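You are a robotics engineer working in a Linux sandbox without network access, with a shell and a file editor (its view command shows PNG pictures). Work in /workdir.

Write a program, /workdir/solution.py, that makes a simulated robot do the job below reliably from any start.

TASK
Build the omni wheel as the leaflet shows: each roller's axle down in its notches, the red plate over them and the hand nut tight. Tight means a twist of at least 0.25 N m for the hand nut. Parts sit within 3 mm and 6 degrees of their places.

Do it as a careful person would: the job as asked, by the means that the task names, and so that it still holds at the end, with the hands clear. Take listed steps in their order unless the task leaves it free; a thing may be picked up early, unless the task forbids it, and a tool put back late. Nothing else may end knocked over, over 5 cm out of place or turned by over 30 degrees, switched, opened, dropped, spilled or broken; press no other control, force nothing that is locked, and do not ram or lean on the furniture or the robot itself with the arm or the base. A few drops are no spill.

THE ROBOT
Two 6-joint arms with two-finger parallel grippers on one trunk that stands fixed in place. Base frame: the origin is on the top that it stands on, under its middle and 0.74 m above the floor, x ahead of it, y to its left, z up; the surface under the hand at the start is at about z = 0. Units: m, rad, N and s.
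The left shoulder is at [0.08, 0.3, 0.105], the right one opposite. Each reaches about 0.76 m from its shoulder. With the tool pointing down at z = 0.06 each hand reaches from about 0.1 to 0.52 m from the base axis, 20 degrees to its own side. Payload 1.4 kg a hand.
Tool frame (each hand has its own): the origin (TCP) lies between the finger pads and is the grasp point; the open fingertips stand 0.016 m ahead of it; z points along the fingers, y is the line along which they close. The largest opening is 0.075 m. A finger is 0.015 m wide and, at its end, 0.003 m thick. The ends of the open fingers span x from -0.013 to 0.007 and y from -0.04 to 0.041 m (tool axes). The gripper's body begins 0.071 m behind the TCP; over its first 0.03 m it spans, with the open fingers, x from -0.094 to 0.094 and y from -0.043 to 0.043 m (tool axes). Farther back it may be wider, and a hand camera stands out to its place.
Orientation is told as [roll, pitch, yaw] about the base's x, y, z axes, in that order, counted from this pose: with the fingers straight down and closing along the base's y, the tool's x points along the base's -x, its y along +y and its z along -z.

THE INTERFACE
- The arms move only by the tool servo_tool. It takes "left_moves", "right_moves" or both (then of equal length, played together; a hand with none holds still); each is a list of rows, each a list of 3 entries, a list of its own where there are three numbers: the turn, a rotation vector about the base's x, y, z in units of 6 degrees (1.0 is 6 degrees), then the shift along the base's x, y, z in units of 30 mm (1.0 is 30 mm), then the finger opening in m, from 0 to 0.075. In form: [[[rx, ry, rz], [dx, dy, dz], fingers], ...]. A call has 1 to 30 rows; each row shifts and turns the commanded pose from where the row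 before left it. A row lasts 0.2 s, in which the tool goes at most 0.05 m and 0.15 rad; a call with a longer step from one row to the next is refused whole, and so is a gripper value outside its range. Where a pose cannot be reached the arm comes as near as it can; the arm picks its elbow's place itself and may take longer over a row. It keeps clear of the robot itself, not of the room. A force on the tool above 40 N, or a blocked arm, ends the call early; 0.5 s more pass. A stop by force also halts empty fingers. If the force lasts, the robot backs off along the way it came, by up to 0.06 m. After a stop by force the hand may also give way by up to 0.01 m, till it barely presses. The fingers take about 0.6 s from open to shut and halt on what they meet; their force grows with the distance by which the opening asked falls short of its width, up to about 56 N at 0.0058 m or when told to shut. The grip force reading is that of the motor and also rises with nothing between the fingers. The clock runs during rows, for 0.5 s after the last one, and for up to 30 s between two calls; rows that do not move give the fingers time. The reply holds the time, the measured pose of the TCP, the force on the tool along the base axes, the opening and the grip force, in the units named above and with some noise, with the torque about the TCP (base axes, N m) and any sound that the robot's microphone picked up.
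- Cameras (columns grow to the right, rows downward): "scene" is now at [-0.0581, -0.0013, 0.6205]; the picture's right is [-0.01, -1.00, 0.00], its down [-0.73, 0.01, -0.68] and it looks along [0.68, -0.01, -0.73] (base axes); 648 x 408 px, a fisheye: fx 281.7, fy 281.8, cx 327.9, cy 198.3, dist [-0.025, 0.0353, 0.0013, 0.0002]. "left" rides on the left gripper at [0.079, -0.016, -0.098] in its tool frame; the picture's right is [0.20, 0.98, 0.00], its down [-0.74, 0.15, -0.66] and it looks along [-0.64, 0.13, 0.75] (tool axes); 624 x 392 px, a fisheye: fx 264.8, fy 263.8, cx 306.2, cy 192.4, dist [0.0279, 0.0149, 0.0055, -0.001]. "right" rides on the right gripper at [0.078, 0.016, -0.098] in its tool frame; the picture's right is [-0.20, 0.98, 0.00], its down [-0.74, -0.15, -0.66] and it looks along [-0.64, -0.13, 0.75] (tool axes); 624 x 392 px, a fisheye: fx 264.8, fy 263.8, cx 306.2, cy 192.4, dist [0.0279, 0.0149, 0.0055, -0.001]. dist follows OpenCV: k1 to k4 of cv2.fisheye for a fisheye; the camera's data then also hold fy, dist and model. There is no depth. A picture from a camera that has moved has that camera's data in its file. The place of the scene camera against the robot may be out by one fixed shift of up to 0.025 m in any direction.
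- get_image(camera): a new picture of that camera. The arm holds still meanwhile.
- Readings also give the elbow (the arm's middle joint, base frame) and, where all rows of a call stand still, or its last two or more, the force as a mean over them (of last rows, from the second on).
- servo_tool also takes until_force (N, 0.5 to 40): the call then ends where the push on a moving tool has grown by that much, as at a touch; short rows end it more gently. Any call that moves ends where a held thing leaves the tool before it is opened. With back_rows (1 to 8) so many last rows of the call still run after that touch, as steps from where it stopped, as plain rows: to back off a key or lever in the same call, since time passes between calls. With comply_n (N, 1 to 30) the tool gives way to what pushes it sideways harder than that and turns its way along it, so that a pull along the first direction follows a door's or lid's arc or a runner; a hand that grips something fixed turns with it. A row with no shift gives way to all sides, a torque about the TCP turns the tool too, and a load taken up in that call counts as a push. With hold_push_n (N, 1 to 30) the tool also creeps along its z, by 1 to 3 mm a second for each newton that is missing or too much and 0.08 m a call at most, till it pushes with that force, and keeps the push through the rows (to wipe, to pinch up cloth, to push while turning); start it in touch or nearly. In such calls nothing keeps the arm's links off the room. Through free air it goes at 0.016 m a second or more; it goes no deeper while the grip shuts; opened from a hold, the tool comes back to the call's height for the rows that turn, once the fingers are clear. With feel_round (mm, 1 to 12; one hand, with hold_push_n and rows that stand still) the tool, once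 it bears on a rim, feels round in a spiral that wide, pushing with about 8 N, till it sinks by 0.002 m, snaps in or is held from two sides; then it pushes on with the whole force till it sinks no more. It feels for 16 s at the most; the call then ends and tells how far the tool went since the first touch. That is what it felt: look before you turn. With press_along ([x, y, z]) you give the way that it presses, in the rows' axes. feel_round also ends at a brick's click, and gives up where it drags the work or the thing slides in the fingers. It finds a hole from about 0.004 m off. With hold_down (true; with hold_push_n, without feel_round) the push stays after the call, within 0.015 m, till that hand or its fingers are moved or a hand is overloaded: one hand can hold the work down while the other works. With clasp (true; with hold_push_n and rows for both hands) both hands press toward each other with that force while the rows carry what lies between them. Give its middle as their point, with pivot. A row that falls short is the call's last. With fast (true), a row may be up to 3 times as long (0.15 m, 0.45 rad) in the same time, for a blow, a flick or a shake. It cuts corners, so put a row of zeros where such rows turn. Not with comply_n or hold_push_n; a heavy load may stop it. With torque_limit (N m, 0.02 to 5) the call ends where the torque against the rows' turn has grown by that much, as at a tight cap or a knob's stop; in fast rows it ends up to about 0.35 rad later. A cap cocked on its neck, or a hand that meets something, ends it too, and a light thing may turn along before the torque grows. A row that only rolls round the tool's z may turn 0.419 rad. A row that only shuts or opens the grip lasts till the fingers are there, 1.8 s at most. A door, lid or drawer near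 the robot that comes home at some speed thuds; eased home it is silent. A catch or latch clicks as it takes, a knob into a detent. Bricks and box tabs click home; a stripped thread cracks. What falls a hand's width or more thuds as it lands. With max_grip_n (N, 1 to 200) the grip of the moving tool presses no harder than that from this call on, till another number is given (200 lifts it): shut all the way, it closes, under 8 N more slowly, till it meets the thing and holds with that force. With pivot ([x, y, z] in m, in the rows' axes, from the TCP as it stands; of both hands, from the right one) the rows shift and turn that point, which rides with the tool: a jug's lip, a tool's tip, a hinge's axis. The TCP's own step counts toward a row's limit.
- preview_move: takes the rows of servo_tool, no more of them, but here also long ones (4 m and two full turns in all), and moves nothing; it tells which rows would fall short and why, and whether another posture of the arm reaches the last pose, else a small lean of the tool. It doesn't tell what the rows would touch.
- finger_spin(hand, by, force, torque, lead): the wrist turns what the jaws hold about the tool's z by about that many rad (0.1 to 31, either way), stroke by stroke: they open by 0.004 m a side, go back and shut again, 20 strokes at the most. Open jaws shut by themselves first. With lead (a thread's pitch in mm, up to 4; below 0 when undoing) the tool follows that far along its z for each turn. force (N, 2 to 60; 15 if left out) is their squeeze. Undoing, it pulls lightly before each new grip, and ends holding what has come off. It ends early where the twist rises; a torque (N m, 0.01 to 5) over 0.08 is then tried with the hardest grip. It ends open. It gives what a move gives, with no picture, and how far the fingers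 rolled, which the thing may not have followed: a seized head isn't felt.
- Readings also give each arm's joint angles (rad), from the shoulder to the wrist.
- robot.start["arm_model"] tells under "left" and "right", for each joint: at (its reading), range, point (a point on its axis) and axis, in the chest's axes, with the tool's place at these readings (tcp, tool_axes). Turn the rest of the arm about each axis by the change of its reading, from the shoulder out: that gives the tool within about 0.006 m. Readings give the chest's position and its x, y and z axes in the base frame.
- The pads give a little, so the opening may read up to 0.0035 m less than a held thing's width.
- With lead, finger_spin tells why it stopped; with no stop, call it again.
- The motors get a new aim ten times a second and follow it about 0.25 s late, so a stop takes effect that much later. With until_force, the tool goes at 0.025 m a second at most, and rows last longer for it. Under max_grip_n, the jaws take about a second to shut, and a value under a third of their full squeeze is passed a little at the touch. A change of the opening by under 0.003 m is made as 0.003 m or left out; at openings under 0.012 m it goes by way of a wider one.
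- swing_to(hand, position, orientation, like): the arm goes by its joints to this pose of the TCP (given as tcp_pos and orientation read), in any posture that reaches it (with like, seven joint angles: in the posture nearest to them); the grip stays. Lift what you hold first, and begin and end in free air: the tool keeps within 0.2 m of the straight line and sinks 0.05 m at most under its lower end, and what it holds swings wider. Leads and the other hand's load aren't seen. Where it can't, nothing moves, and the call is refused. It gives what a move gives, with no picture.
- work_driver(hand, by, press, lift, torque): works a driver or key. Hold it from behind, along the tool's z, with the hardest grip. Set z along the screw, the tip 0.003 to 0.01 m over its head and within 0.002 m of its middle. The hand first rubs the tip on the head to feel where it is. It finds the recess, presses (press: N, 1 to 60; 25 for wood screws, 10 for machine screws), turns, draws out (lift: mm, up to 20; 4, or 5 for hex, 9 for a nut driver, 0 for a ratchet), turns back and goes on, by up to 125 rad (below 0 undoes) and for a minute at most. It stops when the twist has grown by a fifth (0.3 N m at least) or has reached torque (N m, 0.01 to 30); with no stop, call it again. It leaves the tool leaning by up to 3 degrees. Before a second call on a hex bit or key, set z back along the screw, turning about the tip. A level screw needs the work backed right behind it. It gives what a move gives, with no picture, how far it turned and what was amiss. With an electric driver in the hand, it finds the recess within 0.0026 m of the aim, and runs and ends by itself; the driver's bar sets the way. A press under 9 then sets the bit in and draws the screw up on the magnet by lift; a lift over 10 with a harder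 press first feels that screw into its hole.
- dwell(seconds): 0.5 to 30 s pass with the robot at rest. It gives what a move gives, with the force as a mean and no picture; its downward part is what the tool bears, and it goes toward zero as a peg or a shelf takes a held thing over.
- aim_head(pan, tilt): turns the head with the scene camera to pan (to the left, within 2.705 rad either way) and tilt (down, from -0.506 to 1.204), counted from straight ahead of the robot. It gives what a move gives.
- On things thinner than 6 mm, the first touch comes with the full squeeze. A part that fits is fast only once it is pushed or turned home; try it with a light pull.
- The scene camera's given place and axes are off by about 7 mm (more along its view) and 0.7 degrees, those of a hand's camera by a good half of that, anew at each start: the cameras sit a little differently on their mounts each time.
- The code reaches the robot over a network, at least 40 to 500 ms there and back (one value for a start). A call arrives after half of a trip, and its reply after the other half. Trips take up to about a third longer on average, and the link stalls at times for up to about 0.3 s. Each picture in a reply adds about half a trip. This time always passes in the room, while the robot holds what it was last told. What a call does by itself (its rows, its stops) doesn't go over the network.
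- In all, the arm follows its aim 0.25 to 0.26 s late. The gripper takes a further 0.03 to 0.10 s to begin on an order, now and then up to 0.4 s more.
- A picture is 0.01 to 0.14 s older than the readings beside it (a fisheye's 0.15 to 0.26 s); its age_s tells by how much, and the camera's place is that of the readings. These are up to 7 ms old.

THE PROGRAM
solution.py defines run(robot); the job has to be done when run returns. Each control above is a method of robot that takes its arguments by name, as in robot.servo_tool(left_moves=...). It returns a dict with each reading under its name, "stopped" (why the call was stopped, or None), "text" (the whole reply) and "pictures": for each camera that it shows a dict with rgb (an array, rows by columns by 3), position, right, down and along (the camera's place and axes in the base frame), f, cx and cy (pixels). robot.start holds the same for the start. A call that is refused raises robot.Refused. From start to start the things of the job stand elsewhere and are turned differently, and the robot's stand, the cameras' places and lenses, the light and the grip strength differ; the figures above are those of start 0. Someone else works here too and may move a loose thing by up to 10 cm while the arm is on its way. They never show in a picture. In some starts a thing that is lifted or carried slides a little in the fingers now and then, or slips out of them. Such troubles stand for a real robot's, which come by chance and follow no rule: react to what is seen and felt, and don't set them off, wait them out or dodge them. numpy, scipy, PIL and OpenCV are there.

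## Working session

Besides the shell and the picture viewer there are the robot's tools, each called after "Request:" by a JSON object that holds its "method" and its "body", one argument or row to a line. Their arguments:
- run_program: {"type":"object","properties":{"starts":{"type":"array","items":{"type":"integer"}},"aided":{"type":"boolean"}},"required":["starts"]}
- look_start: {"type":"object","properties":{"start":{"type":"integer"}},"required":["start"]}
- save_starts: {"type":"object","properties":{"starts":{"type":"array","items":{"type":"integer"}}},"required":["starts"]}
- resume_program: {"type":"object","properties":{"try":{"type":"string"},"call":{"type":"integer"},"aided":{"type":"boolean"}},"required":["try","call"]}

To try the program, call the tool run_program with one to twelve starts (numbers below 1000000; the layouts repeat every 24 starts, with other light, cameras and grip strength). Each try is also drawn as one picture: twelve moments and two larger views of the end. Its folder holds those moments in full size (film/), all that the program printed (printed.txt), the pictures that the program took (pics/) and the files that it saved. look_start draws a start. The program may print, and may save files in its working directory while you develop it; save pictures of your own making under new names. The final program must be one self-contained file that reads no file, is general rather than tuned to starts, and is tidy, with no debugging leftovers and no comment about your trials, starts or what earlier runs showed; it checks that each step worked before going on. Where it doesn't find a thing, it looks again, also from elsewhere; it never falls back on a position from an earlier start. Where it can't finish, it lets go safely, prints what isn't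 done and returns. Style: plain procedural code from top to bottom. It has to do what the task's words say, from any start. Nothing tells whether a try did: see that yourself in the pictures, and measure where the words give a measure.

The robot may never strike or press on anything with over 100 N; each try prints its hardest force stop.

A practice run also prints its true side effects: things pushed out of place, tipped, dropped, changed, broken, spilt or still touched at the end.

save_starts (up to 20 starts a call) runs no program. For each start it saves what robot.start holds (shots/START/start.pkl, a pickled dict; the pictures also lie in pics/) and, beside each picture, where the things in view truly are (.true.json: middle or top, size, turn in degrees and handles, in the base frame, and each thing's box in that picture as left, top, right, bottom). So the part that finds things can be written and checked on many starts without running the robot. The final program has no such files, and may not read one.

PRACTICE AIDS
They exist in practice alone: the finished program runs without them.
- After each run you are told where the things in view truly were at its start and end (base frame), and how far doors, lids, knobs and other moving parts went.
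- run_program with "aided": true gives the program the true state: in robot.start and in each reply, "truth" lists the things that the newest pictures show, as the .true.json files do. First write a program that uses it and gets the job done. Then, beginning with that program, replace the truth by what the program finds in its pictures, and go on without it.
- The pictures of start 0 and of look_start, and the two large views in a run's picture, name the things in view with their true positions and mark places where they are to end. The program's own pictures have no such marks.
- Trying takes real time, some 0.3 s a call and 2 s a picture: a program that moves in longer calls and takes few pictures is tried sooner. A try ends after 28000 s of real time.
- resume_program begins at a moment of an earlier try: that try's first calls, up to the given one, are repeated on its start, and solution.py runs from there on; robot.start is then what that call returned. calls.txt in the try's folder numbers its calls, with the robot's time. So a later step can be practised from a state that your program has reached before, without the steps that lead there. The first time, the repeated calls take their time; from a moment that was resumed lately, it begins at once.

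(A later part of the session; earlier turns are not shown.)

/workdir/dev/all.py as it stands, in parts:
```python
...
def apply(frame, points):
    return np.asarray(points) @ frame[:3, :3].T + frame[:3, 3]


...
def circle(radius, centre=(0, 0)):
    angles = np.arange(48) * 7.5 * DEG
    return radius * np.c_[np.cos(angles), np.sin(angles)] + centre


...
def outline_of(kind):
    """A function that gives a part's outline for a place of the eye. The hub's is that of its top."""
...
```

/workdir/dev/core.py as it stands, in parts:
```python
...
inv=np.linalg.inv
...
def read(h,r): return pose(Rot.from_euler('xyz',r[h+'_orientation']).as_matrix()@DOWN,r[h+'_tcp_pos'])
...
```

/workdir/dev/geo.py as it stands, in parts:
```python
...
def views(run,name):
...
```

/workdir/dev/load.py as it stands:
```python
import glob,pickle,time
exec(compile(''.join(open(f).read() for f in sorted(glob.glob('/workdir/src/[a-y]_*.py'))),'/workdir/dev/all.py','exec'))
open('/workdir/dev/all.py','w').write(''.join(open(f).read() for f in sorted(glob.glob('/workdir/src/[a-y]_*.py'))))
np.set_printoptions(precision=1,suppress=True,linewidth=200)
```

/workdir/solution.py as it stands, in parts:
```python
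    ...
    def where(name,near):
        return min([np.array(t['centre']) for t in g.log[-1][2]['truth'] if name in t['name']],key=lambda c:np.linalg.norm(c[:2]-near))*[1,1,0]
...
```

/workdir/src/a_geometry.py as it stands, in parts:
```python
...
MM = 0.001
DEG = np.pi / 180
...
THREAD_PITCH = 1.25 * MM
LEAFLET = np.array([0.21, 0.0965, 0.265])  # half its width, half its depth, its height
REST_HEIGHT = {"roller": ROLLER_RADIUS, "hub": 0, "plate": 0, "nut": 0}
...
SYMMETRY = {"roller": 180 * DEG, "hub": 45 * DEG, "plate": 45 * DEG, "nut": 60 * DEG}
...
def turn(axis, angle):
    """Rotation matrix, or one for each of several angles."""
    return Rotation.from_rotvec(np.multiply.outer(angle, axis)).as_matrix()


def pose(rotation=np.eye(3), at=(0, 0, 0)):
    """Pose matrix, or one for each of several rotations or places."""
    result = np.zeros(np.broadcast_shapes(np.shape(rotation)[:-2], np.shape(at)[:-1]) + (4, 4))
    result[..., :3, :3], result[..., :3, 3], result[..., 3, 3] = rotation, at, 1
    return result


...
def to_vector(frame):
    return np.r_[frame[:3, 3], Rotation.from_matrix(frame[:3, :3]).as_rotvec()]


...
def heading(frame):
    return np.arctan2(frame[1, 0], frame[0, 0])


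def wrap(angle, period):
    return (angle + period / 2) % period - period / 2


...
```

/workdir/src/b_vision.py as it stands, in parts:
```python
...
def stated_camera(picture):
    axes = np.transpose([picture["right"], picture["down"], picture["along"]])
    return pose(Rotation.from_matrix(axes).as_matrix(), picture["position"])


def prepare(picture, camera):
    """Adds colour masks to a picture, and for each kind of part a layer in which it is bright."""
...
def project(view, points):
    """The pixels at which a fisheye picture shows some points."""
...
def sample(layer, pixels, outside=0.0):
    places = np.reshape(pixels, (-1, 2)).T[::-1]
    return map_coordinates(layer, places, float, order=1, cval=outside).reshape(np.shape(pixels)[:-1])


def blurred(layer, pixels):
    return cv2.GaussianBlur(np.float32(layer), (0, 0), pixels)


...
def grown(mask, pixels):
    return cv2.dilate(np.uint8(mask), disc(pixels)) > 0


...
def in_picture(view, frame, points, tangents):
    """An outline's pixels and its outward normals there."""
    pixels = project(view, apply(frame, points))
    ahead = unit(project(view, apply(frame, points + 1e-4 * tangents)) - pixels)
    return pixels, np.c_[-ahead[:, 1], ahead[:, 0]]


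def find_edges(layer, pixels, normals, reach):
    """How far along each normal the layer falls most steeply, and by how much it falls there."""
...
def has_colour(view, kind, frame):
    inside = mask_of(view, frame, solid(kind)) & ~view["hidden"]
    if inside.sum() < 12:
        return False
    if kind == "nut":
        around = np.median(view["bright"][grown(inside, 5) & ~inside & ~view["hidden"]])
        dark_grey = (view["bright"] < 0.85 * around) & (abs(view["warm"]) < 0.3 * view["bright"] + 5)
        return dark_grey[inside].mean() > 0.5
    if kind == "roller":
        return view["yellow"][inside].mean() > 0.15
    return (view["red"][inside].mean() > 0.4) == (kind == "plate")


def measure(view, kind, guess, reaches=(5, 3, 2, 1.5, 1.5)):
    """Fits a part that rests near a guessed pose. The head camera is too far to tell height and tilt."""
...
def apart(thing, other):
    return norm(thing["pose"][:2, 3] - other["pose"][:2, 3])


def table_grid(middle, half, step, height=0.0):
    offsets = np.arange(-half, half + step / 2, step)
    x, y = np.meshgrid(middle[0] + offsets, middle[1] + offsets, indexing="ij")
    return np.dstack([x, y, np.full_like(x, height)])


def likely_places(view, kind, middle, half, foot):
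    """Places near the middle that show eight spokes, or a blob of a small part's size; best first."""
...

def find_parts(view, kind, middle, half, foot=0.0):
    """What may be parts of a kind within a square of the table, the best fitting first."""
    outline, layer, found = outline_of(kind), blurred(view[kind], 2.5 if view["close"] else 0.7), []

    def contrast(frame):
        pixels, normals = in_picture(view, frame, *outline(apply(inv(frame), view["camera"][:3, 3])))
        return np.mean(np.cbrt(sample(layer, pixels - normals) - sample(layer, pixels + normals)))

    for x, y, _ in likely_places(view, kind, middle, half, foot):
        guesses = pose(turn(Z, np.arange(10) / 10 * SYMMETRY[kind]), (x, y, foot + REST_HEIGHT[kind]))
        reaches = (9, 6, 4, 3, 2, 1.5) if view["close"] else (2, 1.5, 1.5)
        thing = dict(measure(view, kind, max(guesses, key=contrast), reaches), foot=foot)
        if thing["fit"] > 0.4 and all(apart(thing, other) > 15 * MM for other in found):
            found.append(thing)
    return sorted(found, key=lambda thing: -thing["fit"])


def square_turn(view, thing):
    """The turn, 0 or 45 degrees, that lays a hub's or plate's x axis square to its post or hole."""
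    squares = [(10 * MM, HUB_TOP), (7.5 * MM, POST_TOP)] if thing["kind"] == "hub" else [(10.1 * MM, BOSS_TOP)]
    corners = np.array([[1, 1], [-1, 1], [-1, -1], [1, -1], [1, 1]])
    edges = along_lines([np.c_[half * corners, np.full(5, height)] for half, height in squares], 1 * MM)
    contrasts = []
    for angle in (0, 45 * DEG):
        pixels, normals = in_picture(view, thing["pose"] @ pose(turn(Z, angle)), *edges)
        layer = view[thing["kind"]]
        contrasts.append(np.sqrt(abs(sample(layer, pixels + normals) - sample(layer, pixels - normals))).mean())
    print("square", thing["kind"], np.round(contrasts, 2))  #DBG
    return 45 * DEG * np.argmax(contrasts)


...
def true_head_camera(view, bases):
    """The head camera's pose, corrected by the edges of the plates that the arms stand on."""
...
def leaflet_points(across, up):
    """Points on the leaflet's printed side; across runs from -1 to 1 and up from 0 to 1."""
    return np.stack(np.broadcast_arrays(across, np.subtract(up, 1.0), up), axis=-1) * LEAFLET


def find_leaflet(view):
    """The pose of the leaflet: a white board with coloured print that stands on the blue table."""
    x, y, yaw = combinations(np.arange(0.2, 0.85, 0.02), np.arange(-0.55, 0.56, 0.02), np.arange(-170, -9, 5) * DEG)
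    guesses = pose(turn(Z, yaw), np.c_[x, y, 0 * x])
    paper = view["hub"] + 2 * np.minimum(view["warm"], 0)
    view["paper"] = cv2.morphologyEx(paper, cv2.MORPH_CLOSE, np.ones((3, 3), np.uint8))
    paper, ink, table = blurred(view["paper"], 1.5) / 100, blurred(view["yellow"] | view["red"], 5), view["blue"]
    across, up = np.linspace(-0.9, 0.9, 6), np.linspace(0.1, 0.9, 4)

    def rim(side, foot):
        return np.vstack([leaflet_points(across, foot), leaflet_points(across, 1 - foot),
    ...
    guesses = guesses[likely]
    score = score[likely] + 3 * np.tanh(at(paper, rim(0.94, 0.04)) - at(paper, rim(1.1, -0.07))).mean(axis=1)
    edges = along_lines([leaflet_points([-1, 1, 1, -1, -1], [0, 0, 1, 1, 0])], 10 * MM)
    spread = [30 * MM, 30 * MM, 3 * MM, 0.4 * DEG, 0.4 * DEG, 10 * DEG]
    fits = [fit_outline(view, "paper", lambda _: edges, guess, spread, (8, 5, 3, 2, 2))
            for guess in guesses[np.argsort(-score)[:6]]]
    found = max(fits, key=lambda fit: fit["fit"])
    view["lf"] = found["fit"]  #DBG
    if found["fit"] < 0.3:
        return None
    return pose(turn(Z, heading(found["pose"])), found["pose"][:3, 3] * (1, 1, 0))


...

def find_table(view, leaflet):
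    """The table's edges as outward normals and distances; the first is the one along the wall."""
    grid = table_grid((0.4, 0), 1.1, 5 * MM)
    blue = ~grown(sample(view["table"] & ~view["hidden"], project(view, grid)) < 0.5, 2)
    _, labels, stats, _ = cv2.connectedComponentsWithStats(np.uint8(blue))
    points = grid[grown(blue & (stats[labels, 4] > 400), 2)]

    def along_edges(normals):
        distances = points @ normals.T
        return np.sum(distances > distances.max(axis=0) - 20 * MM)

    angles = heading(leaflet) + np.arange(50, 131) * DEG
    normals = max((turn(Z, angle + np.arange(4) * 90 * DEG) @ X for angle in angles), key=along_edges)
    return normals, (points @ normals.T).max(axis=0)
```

View /workdir/dev/m.png

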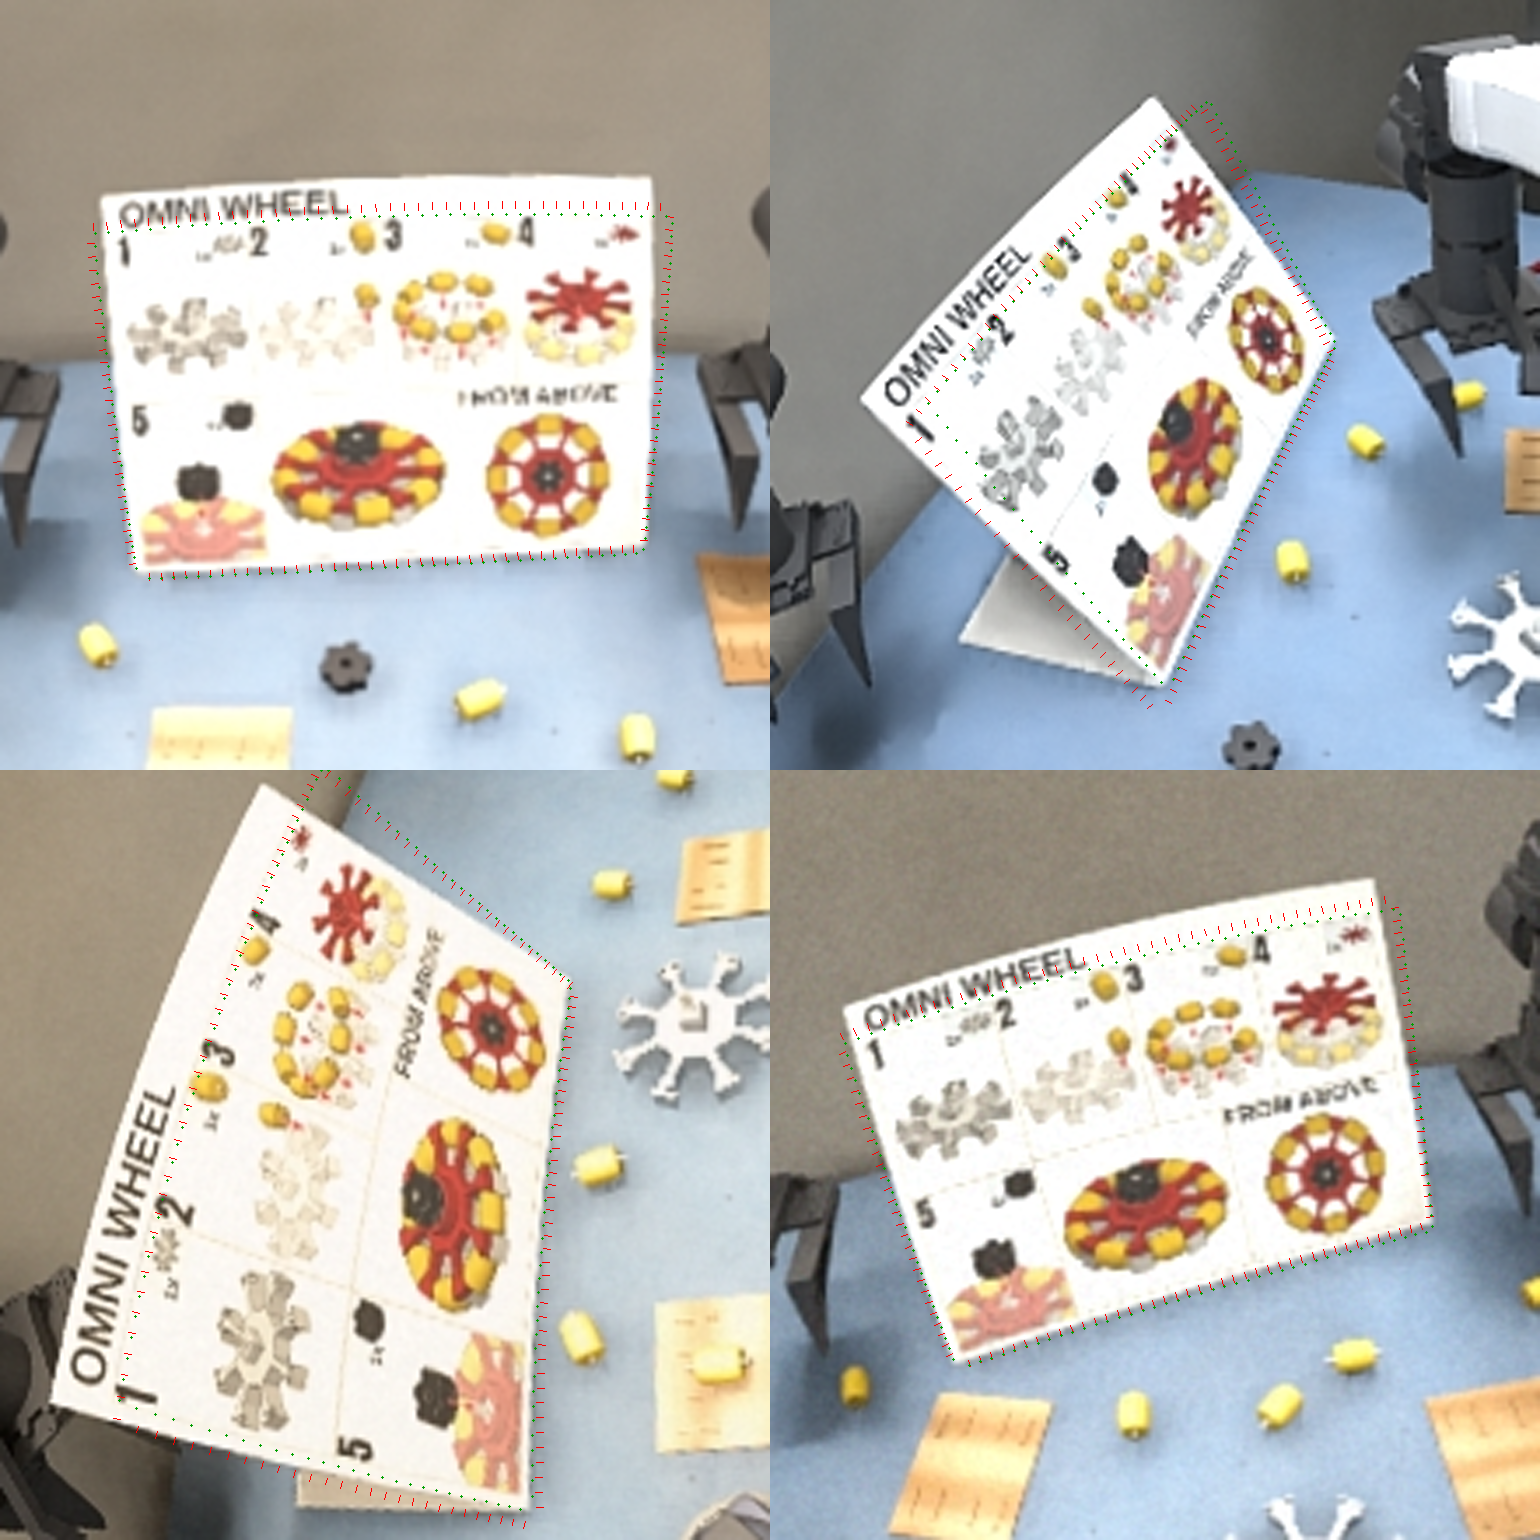

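```bash
cd /workdir; python - <<'E'
s=open('src/b_vision.py').read()
s=s.replace('''    return np.stack(np.broadcast_arrays(across, np.subtract(up, 1.0), up), axis=-1) * LEAFLET''','''    return np.stack(np.broadcast_arrays(across, up, up), axis=-1) * LEAFLET + 2 * MM * Z''')
s=s.replace('np.arange(0.2, 0.85, 0.02)','np.arange(0.15, 0.8, 0.02)')
s=s.replace('"""The pose of the leaflet: a white board with coloured print that stands on the blue table."""','"""The pose of the leaflet\'s lower edge. It is a white, printed board that leans back on the blue table."""')
open('src/b_vision.py','w').write(s)
s=open('src/a_geometry.py').read()
s=s.replace('np.array([0.21, 0.0965, 0.265])  # half its width, half its depth, its height','np.array([0.21, 0.139, 0.262])  # half its width, how far it leans back, its height')
open('src/a_geometry.py','w').write(s)
E
cd dev; cat > t1.py <<'E'
from load import *
LY=pickle.load(open('layouts.pkl','rb'));B=[np.array([.06,.3,0]),np.array([.06,-.3,0])]
for lean in (.132,.139,.146):
  LEAFLET[1]=lean;R=[]
  for s in range(26):
    c=pickle.load(open(f'../shots/{s}/start.pkl','rb'))['pictures']['scene'];v=prepare(c,stated_camera(c));v['close']=False
    v['camera']=true_head_camera(v,B);L=find_leaflet(v);t=[t for t in LY[s%24] if t['name']=='leaflet'][0]
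    e=to_vector(inv(pose(turn(Z,t['yaw']*DEG),[*t['centre'][:2],0]))@L);R.append([e[0]*1000,e[1]*1000+96.5,e[5]/DEG,v['lf']*100])
  print(lean,np.mean(R,0),np.std(R,0),np.min(R,0),np.max(R,0))
E
python t1.py; python t_scene.py
```

```text
0.132 [-5.3 -4.7  1.  83. ] [5.5 3.7 1.2 9.2] [-13.9 -10.6  -2.5  60.3] [ 6.1  7.1  3.5 97.2]
0.139 [-3.3 -3.4  0.5 96. ] [3.2 2.2 0.6 3.7] [-7.6 -7.6 -1.  84.2] [ 5.1  5.7  1.7 99.3]
0.146 [-0.8 -0.7  0.  98.1] [1.4 1.6 0.3 2.3] [-2.7 -3.7 -0.9 90.9] [  3.7   4.1   0.7 100. ]
0 tab 0 [129.  98.   7. 106.] r100 r100 r100 r100 r94 r94 r91 r90 h92 n100 X n[-6.7 61.5]0.72 n[  4.7 -28.4]0.45 n[ 56.  -33.6]0.43 1.3
1 tab 45 [ 53.  21.  35. 108.] r100 r100 r100 r100 r97 r92 r91 r89 h84 p99 n96 X n[ 30.7 -29.5]0.50 n[ 31.6 -21.9]0.41 1.3
2 tab 44 [59. 31. 24. 98.] r100 r100 r100 r100 r99 r97 r90 r54 h93 p95 n97 X n[ 59.1 -18.6]0.46 n[ 59.6 -32.7]0.46 n[ 55.6 -42.6]0.45 n[13.4 33.3]0.41 1.4
3 tab 45 [ 59.  25.  22. 168.] r100 r100 r100 r100 r100 r100 r100 r98 h91 n99 X n[ 56.1 -42.4]0.53 n[ 36.4 -33.6]0.48 n[ 68.3 -32.6]0.44 1.3
4 tab 44 [167.  31.  25.  99.] r100 r100 r88 r74 r73 r67 h90 n94 X n[66.3 40.2]0.43 n[ 59.8 -32.8]0.41 n[ 48.3 -81.4]0.41 1.4
5 tab 45 [ 58.  25.  24. 105.] r100 r100 r100 r99 r96 r78 r65 h93 n100 X n[ 48.7 -82.9]0.69 n[56.4  8.3]0.66 n[51.5  6.3]0.54 n[14.3 33.2]0.50 n[ 66.1 -38. ]0.45 n[ 56.6 -42.9]0.42 1.4
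6 tab 46 [ 57.  29.  24. 102.] r98 r98 r92 r91 r74 r66 r65 h93 n100 X n[ 45.3 -26.2]0.56 n[ 14.  -32.3]0.47 n[ 65.4 -32.7]0.42 1.2
7 tab 45 [ 48.  21.  33. 100.] r100 r99 r97 r91 r91 r90 r72 h91 p97 X n[ 26.7 -26. ]0.45 1.3
8 tab 0 [73. 70.  8. 87.] r100 r100 r99 r98 r97 r83 r67 h86 p98 n98 X h[ 18.5 -57.7]0.45 n[52.3 43.5]0.43 n[58.5 34.9]0.41 1.3
9 tab 45 [ 59.  25.  22. 155.] r95 r92 r92 r87 r81 r73 r70 r69 h91 n97 X n[ 65.3 -32.6]0.59 n[ 88.5 -61.7]0.46 n[ 95.8 -75.5]0.45 n[ 13.8 -32.1]0.44 n[ 52.5 -41.4]0.42 1.3
10 tab 46 [ 58.  29.  23. 102.] r94 r92 r90 r88 r88 r82 r81 r57 h92 n99 X n[38.6 -9.3]0.57 n[ 56.9 -33.3]0.49 n[ 35.1 -16. ]0.43 1.3
11 tab 45 [ 55.  25.  28. 106.] r100 r100 r100 r99 r98 r94 r94 r86 h96 n100 X n[ 67.  -39.3]0.61 n[ 29.3 -27.9]0.50 n[ 28.  -23.9]0.49 n[ 56. -43.]0.45 n[ 61.5 -33.4]0.42 1.3
12 tab 45 [ 54.  25.  43. 108.] r100 r100 r100 r100 r100 r100 r100 r97 h90 p99 n100 X n[ 65.6 -55.5]0.70 n[ 57.  -60.4]0.61 1.3
13 tab 0 [139. 110.   8. 102.] r100 r100 r100 r100 r96 r96 r70 h86 p76 n100 X n[57.1 34. ]0.43 n[ 54.6 -43.5]0.40 1.3
14 tab 44 [ 63.  13.  23. 105.] r100 r100 r100 r100 r100 r100 r99 h67 n97 X r[ 66.4 -30.9]0.51 n[45.6 38.3]0.59 n[ 52.3 -40. ]0.57 n[ 64.9 -37.5]0.45 1.3
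15 tab 45 [ 58.  30.  23. 101.] r100 r100 r100 r100 r100 r100 r99 r97 h90 n98 X n[ 53.3 -43.5]0.44 n[ 56.9 -34. ]0.40 1.2
16 tab 46 [ 58.  29.  36. 101.] r100 r100 r100 r100 r100 r100 r100 r99 h90 p97 n100 X h[ 61.3 -41.5]0.41 n[ 64.  -38.1]0.66 n[ 65.7 -38.8]0.46 1.3
17 tab 46 [ 54.  25.  28. 108.] r100 r100 r100 r100 r100 r100 r100 r99 h83 p98 n100 X 1.3
18 tab 45 [58. 30. 23. 99.] r98 r95 r89 r83 r78 r78 r67 r65 h98 n100 X 1.3
19 tab 45 [ 60.  25.  23. 108.] r100 r99 r98 r97 r97 r93 r93 r73 h90 n100 X n[56.6  9.4]0.51 n[ 59.3 -34. ]0.46 n[13.9 32.3]0.42 n[61.6 11.2]0.42 1.3
20 tab 45 [169.  25.  29. 107.] r100 r100 r100 r100 r100 r100 r100 r94 h91 n100 X n[ 42.2 -83.5]0.78 n[ 67.9 -41. ]0.60 n[ 56.2 -44.1]0.53 n[14.1 32.7]0.45 1.3
21 tab 0 [137.  55.   8.  92.] r100 r100 r100 r100 r100 r100 r100 r96 h93 p86 n100 X n[56.1 34.3]0.44 n[ 58.1 -32.1]0.43 n[ 96.7 -72.4]0.41 1.3
22 tab 0 [148. 110.   8.  76.] r100 r100 r100 r100 r100 r100 r95 h95 p81 n99 X n[ 59.  -33.4]0.65 n[59.1 34.8]0.48 n[ 54.6 -42.9]0.48 n[55.4 44.4]0.46 n[ 10.6 -40.3]0.43 1.4
23 tab 42 [152.  32.  23. 159.] r100 r100 r100 r99 r98 r97 r61 h94 n99 X n[ 81.9 -62.4]0.48 n[100.1 -78.6]0.47 n[ 65.  -32.5]0.41 1.3
24 tab 1 [75. 54.  8. 76.] r98 r96 r93 r89 r88 r87 r86 r86 h98 p63 n100 X n[ 54.4 -42.3]0.60 n[13.8 34.2]0.55 n[ 13.6 -32. ]0.44 n[56.3 34.8]0.41 1.3
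25 tab 47 [159.  25.  40. 110.] r100 r100 r100 r100 r99 r98 r94 r91 h68 p97 n99 X n[ 66.9 -39.3]0.68 1.3
[ 3.1 -0.7] [4.2 2.8] [ 1.5  8.2 49.8]
```

```bash
cd /workdir; python - <<'E'
s=open('src/b_vision.py').read()
a=s.index('def find_table')
s=s[:a]+'''def find_table(view, leaflet):
    """The table's edges as outward normals and distances; the first is the one along the wall."""
    grid = table_grid((0.4, 0), 1.1, 5 * MM)
    pixels = project(view, grid)
    outward = -np.dstack(np.gradient(blurred(sample(view["table"], pixels), 2)))
    on_edge = (norm(outward, axis=-1) > 0.03) & ~grown(sample(view["hidden"], pixels, 1) > 0, 3)
    steps, rectangles = np.arange(0.04, 1.5, 0.01), []
    for angle in heading(leaflet) + np.arange(50, 131) * DEG:
        normals = turn(Z, angle + np.arange(4) * 90 * DEG) @ X
        votes = np.array([np.histogram(grid[on_edge] @ normal, steps, weights=outward[on_edge] @ normal[:2])[0]
                          for normal in normals])
        rectangles.append((votes.max(axis=1), normals, steps[votes.argmax(axis=1)] + 5 * MM))
    support, normals, distances = max(rectangles, key=lambda rectangle: rectangle[0].sum())
    print("table", np.round(support), np.round(distances, 2), np.round(normals[0], 2))  #DBG
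    return normals, np.where(support > 12, distances, [normals[0] @ leaflet[:3, 3] + 0.25, 1.5, 1.5, 1.5])


'''
s=s.replace('found["fit"] < 0.3:\n        return None','found["fit"] < 0.6:\n        return None')
s=s.replace('(abs(view["warm"]) < 0.3 * view["bright"] + 5)','(abs(view["warm"]) < 0.35 * view["bright"] + 5)')
open('src/b_vision.py','w').write(s)
s=open('src/a_geometry.py').read()
s=s.replace('[0.21, 0.139, 0.262]','[0.21, 0.147, 0.262]')
open('src/a_geometry.py','w').write(s)
E
cd dev; python t_scene.py | grep -v "X n\|X h\|X r"; cat > t_hand.py <<'E'
from load import *
import geo,sys
for run,name,kind in [('007_start13','plate','plate'),('007_start13','nut','nut'),('007_start13','rubber','roller'),('007_start13','hub','hub'),('005_start9','hub','hub'),('005_start21','hub','hub')]:
    out=[];t0=time.time();n=0
    for g in geo.views(run,name):
        if norm(g['F'][:2,3]-g['W'][:2,3])>0.09: continue
        v=prepare(g['c'],stated_camera(g['c']));v['close']=True;n+=1
        f=find_parts(v,kind,g['W'][:3,3],0.04)
        if not f: out.append('none');continue
        x=f[0];ye=wrap(heading(x['pose'])-heading(g['W']),SYMMETRY[kind])/DEG
        out.append(f"{x['fit']:.2f}/{ye:.0f}"+('+%.2f'%f[1]['fit'] if f[1:] else ''))
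        if kind in('hub','plate'):
            import io,contextlib;b=io.StringIO()
            with contextlib.redirect_stdout(b): q=square_turn(v,x)
            out[-1]+=('ok' if abs(wrap(heading(x['pose'])+q-heading(g['W']),90*DEG))<.3 else 'BAD')+b.getvalue().split(kind)[1].strip()
    print(run,kind,round((time.time()-t0)/n,2),*out)
E
python t_hand.py
```

```text
table [20. 30. 22. 25.] [0.7 0.6 0.1 0.8] [1. 0. 0.]
table [24. 17. 54. 44.] [0.5 0.1 0.3 1.1] [0.7 0.7 0. ]
table [44. 36. 63. 17.] [0.6 0.3 0.2 1. ] [0.7 0.7 0. ]
table [37.  8. 22. 22.] [0.6 0.1 0.2 1. ] [0.7 0.7 0. ]
table [33. 42. 51. 15.] [0.6 0.3 0.2 0.5] [0.7 0.7 0. ]
table [39. 36. 79. 11.] [0.6 0.3 0.2 0.3] [0.7 0.7 0. ]
table [38. 19. 58. 24.] [0.6 0.3 0.2 1. ] [0.7 0.7 0. ]
table [31. 12. 63. 38.] [0.5 0.1 0.3 1. ] [0.7 0.7 0. ]
table [15. 31. 71. 33.] [0.7 0.5 0.1 0.9] [1. 0. 0.]
table [41.  9. 14. 21.] [0.6 0.1 0.2 1.1] [0.7 0.7 0. ]
table [40. 16. 23. 28.] [0.6 0.3 0.2 1. ] [0.7 0.7 0. ]
table [31. 25. 90. 25.] [0.5 0.2 0.3 1.1] [0.7 0.7 0. ]
table [33. 31. 55. 33.] [0.5 0.3 0.3 1.1] [0.7 0.7 0. ]
table [22. 35. 87. 30.] [0.7 0.7 0.1 0.7] [1. 0. 0.]
table [35.  5. 48. 19.] [0.6 0.1 0.2 1.1] [0.7 0.7 0. ]
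table [32. 35. 14. 31.] [0.6 0.3 0.1 1. ] [0.7 0.7 0. ]
table [31. 21. 44. 55.] [0.6 0.2 0.2 1. ] [0.7 0.7 0. ]
table [38. 24. 44. 52.] [0.5 0.2 0.3 1.1] [0.7 0.7 0. ]
17 tab 45 [ 54.  25.  28. 108.] r100 r100 r100 r100 r100 r100 r100 r99 h83 p98 n100 X 1.6
table [32. 36. 15. 27.] [0.6 0.3 0.2 1. ] [0.7 0.7 0. ]
18 tab 44 [58. 31. 23. 99.] r98 r95 r89 r83 r78 r78 r67 r65 h98 n100 X 1.6
table [32. 44. 57. 17.] [0.6 0.3 0.2 1.1] [0.7 0.7 0. ]
table [29. 39. 79. 14.] [0.5 0.3 0.3 1.1] [0.7 0.7 0. ]
table [17. 30. 51. 36.] [0.2 0.6 0.1 0.8] [1. 0. 0.]
table [14. 33. 86. 38.] [0.5 0.6 0.1 0.8] [ 1. -0.  0.]
table [37. 21. 55. 27.] [0.6 0.3 0.2 1. ] [0.7 0.7 0. ]
table [11. 24. 51. 34.] [0.8 0.6 0.1 0.8] [ 1. -0.  0.]
table [31. 16. 41. 53.] [0.5 0.2 0.3 1.1] [0.7 0.7 0. ]
[ 3.1 -0.7] [4.2 2.8] [ 1.5  8.2 51.1]
007_start13 plate 0.15 0.76/-2ok[2.64 4.6 ] 0.74/-2ok[2.74 4.85] 0.71/-2ok[2.28 3.93] 0.66/-2ok[1.9  2.56] 0.57/-2ok[1.72 2.61] 0.56/-2ok[2.8  4.19] 0.75/-2ok[2.64 4.65] 0.77/-2ok[2.78 4.7 ] 0.79/-1ok[2.61 6.21] 0.88/-1ok[1.7  3.15] 0.92/-1ok[1.86 2.88] 0.78/-1ok[2.31 5.36] 0.87/-1ok[1.64 2.97] 0.91/0ok[1.44 2.36] 0.78/-1ok[2.42 5.8 ] 0.88/-1ok[2.   4.28] 0.90/-0ok[2.05 3.49] 0.71/-2ok[3.65 8.08] 0.78/-2ok[2.84 6.83] 0.86/-1ok[2.27 4.47] 0.88/-1ok[2.37 4.34]
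007_start13 nut 0.09 none 0.89/4 0.92/3 0.92/3 none none 0.97/4 none 0.93/4 none none none
007_start13 roller 0.02 1.00/3 1.00/3 1.00/3 1.00/3 1.00/3 1.00/4 1.00/4 1.00/3 0.96/4 0.97/4 0.99/3 1.00/3 0.96/4 0.98/3 0.94/3 1.00/3 1.00/4 0.99/2 0.93/1 1.00/3 0.95/3 0.94/3 0.56/18
007_start13 hub 0.05 1.00/-2ok[9.79 5.05] 0.98/-1ok[6.07 3.23] 0.88/-1ok[3.46 2.2 ] 0.94/-1ok[3.76 2.14] 0.98/-1ok[6.29 3.75] 0.91/-0ok[4.42 2.39] 0.94/0ok[4.18 3.02] 0.97/-1ok[6.47 3.15] none 0.89/0ok[4.21 2.34] 0.98/-1ok[9.44 4.49] 0.96/-1ok[7.58 3.84] 0.90/-1ok[3.58 2.55] 0.89/-1ok[3.76 2.92]
005_start9 hub 0.05 0.95/-1ok[8.17 4.46] 0.97/-1ok[7.98 4.03] 0.96/-1ok[8.84 5.22] 0.97/-1ok[5.43 3.31] 1.00/-2ok[8.04 5.07] 1.00/-1ok[8.   4.92] 0.99/-1ok[7.14 3.96] 0.99/-1ok[7.79 5.28] 1.00/-1ok[7.74 4.21] 0.99/-1ok[8.46 5.39] 1.00/-0ok[5.93 3.27] 0.96/-1ok[3.42 2.34] 1.00/-1ok[4.23 2.86] 0.99/-0ok[4.15 2.94] 0.97/-1ok[3.31 2.49] 1.00/-1ok[8.05 4.49] 0.97/-1ok[3.8  2.76] 0.98/-1ok[7.95 4.44] 0.99/-1ok[6.16 4.16] 1.00/-1ok[8.83 5.  ] 0.92/-1ok[6.51 3.98] 0.96/-1ok[4.58 3.21] 0.96/-1ok[3.45 2.66] 1.00/-1ok[9.07 5.34] 1.00/-1ok[5.07 3.02] 0.98/-1ok[4.73 2.82] 0.99/-1ok[5.01 2.78] 0.99/-0ok[5.27 3.32] 0.99/-0ok[5.17 3.09] 0.99/-1ok[4.9  3.23]
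005_start21 hub 0.06 0.96/-3ok[8.67 4.46] 1.00/-3ok[8.76 3.93] 1.00/-3ok[9.64 5.15] 1.00/-3ok[8.93 4.36] 1.00/-3ok[8.81 4.85] 1.00/-3ok[9.49 4.34] 0.99/-3ok[9.7 4.5] 1.00/-3ok[10.08  4.91] 1.00/-3ok[10.14  4.64] 0.95/-3ok[10.    4.54] 0.99/-3ok[7.34 3.51] 1.00/-3ok[6.97 4.02] 0.97/-3ok[7.9  4.23] 1.00/-3ok[6.88 3.72] 0.97/-3ok[6.69 3.62] 1.00/-3ok[9.82 4.47] 0.97/-3ok[5.12 3.12] 0.94/-3ok[7.83 4.22] 1.00/-3ok[8.45 4.13] 1.00/-3ok[9.02 4.52] 0.93/-3ok[6.52 3.9 ] 0.95/-3ok[6.56 3.68] 1.00/-3ok[6.26 3.27] 0.99/-3ok[6.41 3.77] 0.98/-3ok[7.3  3.92] 0.98/-3ok[7.45 4.06] 1.00/-3ok[7.59 4.  ] 0.99/-3ok[7.23 4.01] 1.00/-3ok[7.18 3.99] 0.99/-3ok[6.68 3.85]
```

```bash
cd /workdir; python - <<'E'
s=open('src/b_vision.py').read()
a=s.index('    steps, rectangles = np.arange(0.04');b=s.index('    print("table"')
s=s[:a]+'''    inside = grid[~grown(sample(view["blue"], pixels) < 0.5, 3)]

    def edge(normal):
        steps = np.percentile(inside @ normal, 98) + np.arange(0, 0.4, 0.01)
        votes = np.histogram(grid[on_edge] @ normal, steps, weights=outward[on_edge] @ normal[:2])[0]
        return votes.max(), steps[votes.argmax()] + 5 * MM

    rectangles = [turn(Z, heading(leaflet) + (angle + np.arange(4) * 90) * DEG) @ X for angle in range(50, 131)]
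    normals = max(rectangles, key=lambda rectangle: sum(edge(normal)[0] for normal in rectangle))
    support, distances = np.transpose([edge(normal) for normal in normals])
'''+s[b:]
s=s.replace('support > 12','support > 8')
open('src/b_vision.py','w').write(s)
E
cd dev; python t_scene.py | grep -v "^table" | cut -c1-32 | paste - - - -; cat >> load.py <<'E'

def overlay(v,things,half=110,z=2.2,centre=None):
    P=[in_picture(v,t['pose'],*outline_of(t['kind'])(apply(inv(t['pose']),v['camera'][:3,3]))) for t in things]
    u=(P[0][0].mean(0) if centre is None else np.array(centre))-half
    im=cv2.warpAffine(v['rgb'][:,:,::-1].copy(),np.float32([[z,0,-u[0]*z],[0,z,-u[1]*z]]),(int(2*half*z),)*2,flags=cv2.INTER_CUBIC)
    for t,(px,n) in zip(things,P):
        o,f=find_edges(v[t['kind']],px,n,1.5);h=sample(v['hidden'],px,1)>0
        for p,ok,hh in zip(px,(abs(o)<.7)&(f>3.2),h): cv2.circle(im,tuple(((p-u)*z).round().astype(int)),1,(255,0,0) if hh else (0,200,0) if ok else (255,0,255),-1)
    return im
def sheet(T,cols,name='m.png'):
    T=list(T)+[T[0]*0]*(-len(T)%cols);cv2.imwrite('/workdir/dev/'+name,np.vstack([np.hstack(T[k:k+cols]) for k in range(0,len(T),cols)]))
E
cat > t1.py <<'E'
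from load import *
import geo,load
load.has_colour=lambda *a:True
T=[]
for run,name,kind,idx,half in [('007_start13','plate','plate',[0,3,5,10],110),('007_start13','nut','nut',[0,4,7,10],55)]:
    G=[g for g in geo.views(run,name) if norm(g['F'][:2,3]-g['W'][:2,3])<0.09]
    for i in idx:
        g=G[i];v=prepare(g['c'],stated_camera(g['c']));v['close']=True
        f=find_parts(v,kind,g['W'][:3,3],0.04) or [dict(kind=kind,pose=g['W'],fit=0)];print(f[0]['fit'],len(likely_places(v,kind,g['W'][:3,3],0.04,0)))
        T.append(overlay(v,f[:1],half,240/half))
sheet(T,4)
E
python t1.py
```

```text
0 tab 1 [73. 54.  7. 76.] r100 r	1 tab 45 [ 53. 150.  27. 107.] r	2 tab 45 [58. 30. 22. 97.] r100 	3 tab 46 [ 58. 150.  22. 103.] r
4 tab 45 [ 58.  30.  23. 150.] r	5 tab 45 [ 59.  26.  23. 150.] r	6 tab 45 [ 57.  30.  22. 100.] r	7 tab 45 [48. 15. 33. 99.] r100 
8 tab 0 [73. 45.  7. 86.] r100 r	9 tab 46 [ 58. 150.  22. 106.] r	10 tab 45 [ 58.  29.  23. 101.] 	11 tab 45 [ 53.  25.  28. 106.] 
12 tab 45 [ 54.  25.  28. 107.] 	13 tab 0 [74. 64.  8. 65.] r100 	14 tab 45 [ 60. 150.  24. 104.] 	15 tab 46 [ 58.  29. 150. 101.] 
16 tab 45 [ 58.  30.  23. 101.] 	17 tab 45 [ 53.  25.  27. 107.] 	18 tab 45 [57. 29. 22. 99.] r98 	19 tab 45 [ 59.  25.  23. 108.] 
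20 tab 45 [ 53.  25.  28. 106.] 	21 tab 0 [74. 55.  8. 76.] r100 	22 tab 0 [73. 54.  8. 76.] r100 	23 tab 45 [ 58.  30.  23. 101.] 
24 tab 0 [74. 56.  7. 76.] r98 r	25 tab 46 [ 53.  24.  28. 109.] 	[ 3.1 -0.7] [4.2 2.8] [ 1.5  8.2	
0.7553475935828877 3
0.6621983914209115 3
0.5614973262032086 3
0.9233176838810642 3
0 4
0 3
0 1
0 4
```

View /workdir/dev/m.png

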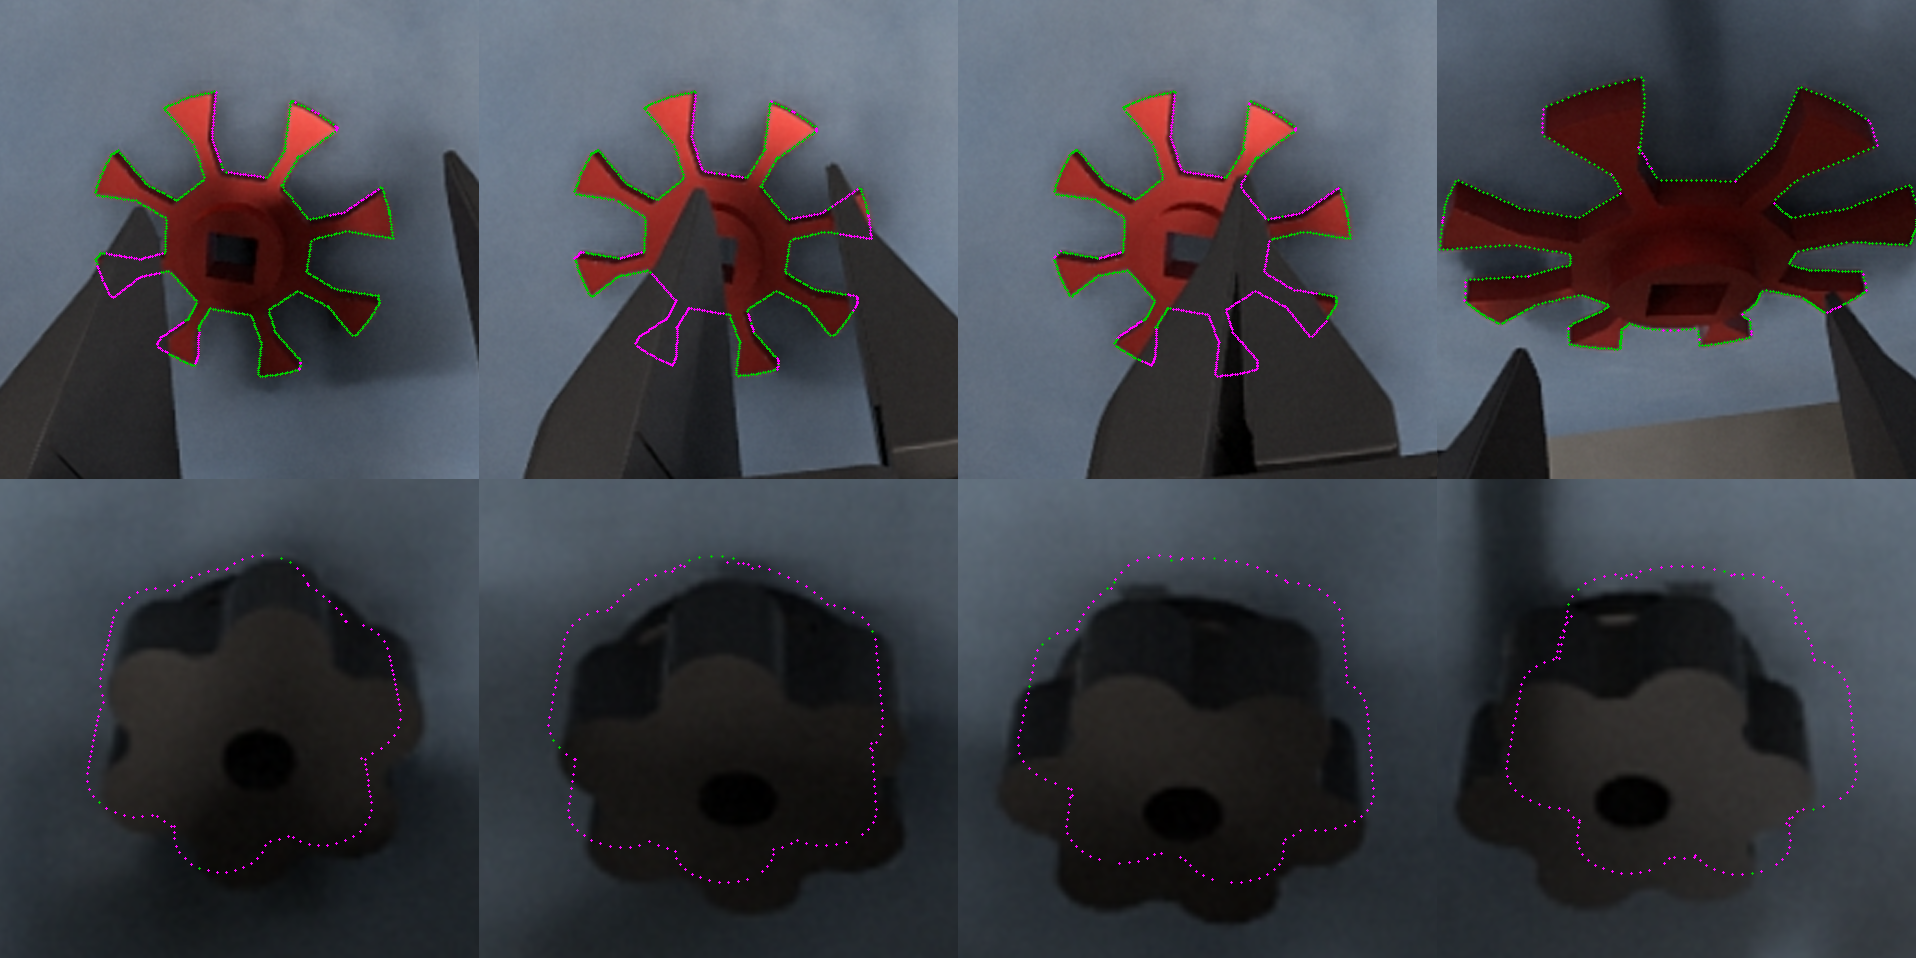

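```bash
cd /workdir; python - <<'E'
s=open('src/b_vision.py').read()
a=s.index('def find_parts');b=s.index('def square_turn')
s=s[:a]+'''def find_parts(view, kind, middle, half, foot=0.0):
    """What may be parts of a kind within a square of the table, the best fitting first."""
    outline, found = outline_of(kind), []
    downhill = -np.dstack(np.gradient(blurred(view[kind], 1.2 if view["close"] else 0.6))[::-1])
    downhill /= norm(downhill, axis=-1, keepdims=True) + 4
    shifts = table_grid((0, 0), (12 if kind == "nut" else 6) * MM, 1.5 * MM).reshape(-1, 3)
    for x, y, _ in likely_places(view, kind, middle, half, foot):
        guesses = []
        for guess in pose(turn(Z, np.arange(12) / 12 * SYMMETRY[kind]), (x, y, foot + REST_HEIGHT[kind])):
            pixels, normals = in_picture(view, guess, *outline(apply(inv(guess), view["camera"][:3, 3])))
            moves = project(view, guess[:3, 3] + shifts) - project(view, guess[:3, 3])
            slopes = cv2.remap(downhill, np.float32(pixels + moves[:, None]), None, cv2.INTER_LINEAR)
            contrasts = np.sum(slopes * normals, axis=-1).mean(axis=1)
            guesses.append((contrasts.max(), pose(at=shifts[contrasts.argmax()]) @ guess))
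        guess = max(guesses, key=lambda scored: scored[0])[1]
        reaches = (7, 5, 3, 2, 1.5, 1.5) if view["close"] else (2, 1.5, 1.5)
        thing = dict(measure(view, kind, guess, reaches), foot=foot)
        if thing["fit"] > 0.4:
            found.append(thing)
    found.sort(key=lambda thing: -thing["fit"])
    return [thing for k, thing in enumerate(found) if all(apart(thing, other) > 18 * MM for other in found[:k])]


'''+s[b:]
open('src/b_vision.py','w').write(s)
E
cd dev; python t_hand.py | sed 's/\[[^]]*\]//g' | head -4; python t_scene.py | grep -v "^table" | sed 's/tab[^]]*\]//; s/X.*\]//' | cut -c1-70 | paste - -
```

```text
007_start13 plate 0.24 0.76/-2ok 0.74/-2ok 0.71/-2ok 0.66/-2ok 0.57/-2ok 0.57/-2ok 0.75/-2ok 0.77/-2ok 0.79/-1ok 0.88/-1ok 0.92/-1ok 0.78/-1ok 0.88/-1ok 0.91/0ok 0.78/-1ok 0.87/-1ok 0.90/-0ok 0.71/-2ok 0.78/-2ok 0.86/-1ok 0.88/-1ok
007_start13 nut 0.15 none 0.89/4 0.91/3 0.92/3 0.86/4 0.88/4 0.97/4 none 0.93/4 0.84/4 0.91/3 0.86/2
007_start13 roller 0.03 1.00/3 1.00/3 1.00/3 1.00/3 1.00/3 1.00/3 1.00/4 1.00/3 0.97/4 0.97/4 0.99/3 1.00/3 0.96/4 0.98/3 0.62/17 1.00/3 1.00/4 0.98/2 0.93/1 1.00/3 0.95/3 0.94/3 0.92/4
007_start13 hub 0.09 1.00/-2ok 0.98/-1ok 0.88/-1ok 0.94/-1ok 0.98/-1ok 0.91/-0ok 0.94/0ok 0.97/-1ok none 0.89/0ok 0.98/-1ok 0.96/-1ok 0.90/-1ok 0.89/-1ok
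0  r100 r100 r99 r93 r93 r92 r91 r90 h92 n99 0.44 2.3	1  r100 r100 r100 r100 r97 r93 r92 r89 h84 p99 n96 0.42 2.1
2  r100 r100 r100 r100 r99 r97 r90 r80 h93 p95 n98 0.44 2.2	3  r100 r100 r100 r100 r100 r100 r100 r98 h91 n99 0.43 1.9
4  r100 r100 r87 r73 r72 r68 h90 n94 0.43 2.2	5  r100 r100 r100 r99 r96 r78 r66 h93 n100 0.44 2.2
6  r98 r98 r92 r89 r74 r73 r69 h93 n100 0.42 2.0	7  r100 r99 r97 r92 r91 r90 r71 h91 p97 n94 0.50 2.2
8  r100 r100 r99 r97 r85 r83 r69 h86 p98 n98 0.49 2.2	9  r97 r93 r93 r83 r81 r71 r70 r69 h91 n97 0.44 2.2
10  r95 r95 r89 r89 r85 r84 r81 r49 h92 n99 0.42 2.1	11  r100 r100 r100 r99 r98 r94 r93 r88 h96 n100 0.43 2.3
12  r100 r100 r100 r100 r100 r100 r100 r97 h90 p99 n100 0.42 2.3	13  r100 r100 r100 r100 r96 r96 r68 h86 p76 n100 0.41 2.4
14  r100 r100 r100 r100 r100 r100 r99 h67 n96 0.41 2.0	15  r100 r100 r100 r100 r100 r100 r100 r97 h90 n99 0.40 2.0
16  r100 r100 r100 r100 r100 r100 r99 r99 h90 p97 n100 0.59 2.2	17  r100 r100 r100 r100 r100 r100 r100 r99 h83 p98 n100 0.44 2.0
18  r98 r95 r93 r88 r82 r82 r67 r67 h98 n100 0.42 2.0	19  r100 r99 r98 r97 r97 r94 r93 r74 h90 n100 0.42 1.9
20  r100 r100 r100 r100 r100 r100 r100 r94 h91 n100 0.44 2.1	21  r100 r100 r100 r100 r100 r100 r99 r96 h93 p86 n100 0.41 2.2
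22  r100 r100 r100 r100 r100 r100 r95 h95 p81 n99 0.43 2.1	23  r100 r100 r100 r100 r99 r97 r73 h94 n99 0.42 2.2
24  r98 r98 r96 r91 r90 r88 r88 r86 h98 p63 n100 0.40 2.1	25  r100 r100 r100 r100 r100 r99 r93 r92 h68 p97 n99 0.52 2.2
[ 3.1 -0.6] [4.2 2.7] [ 1.5  5.9 38.7]	
```

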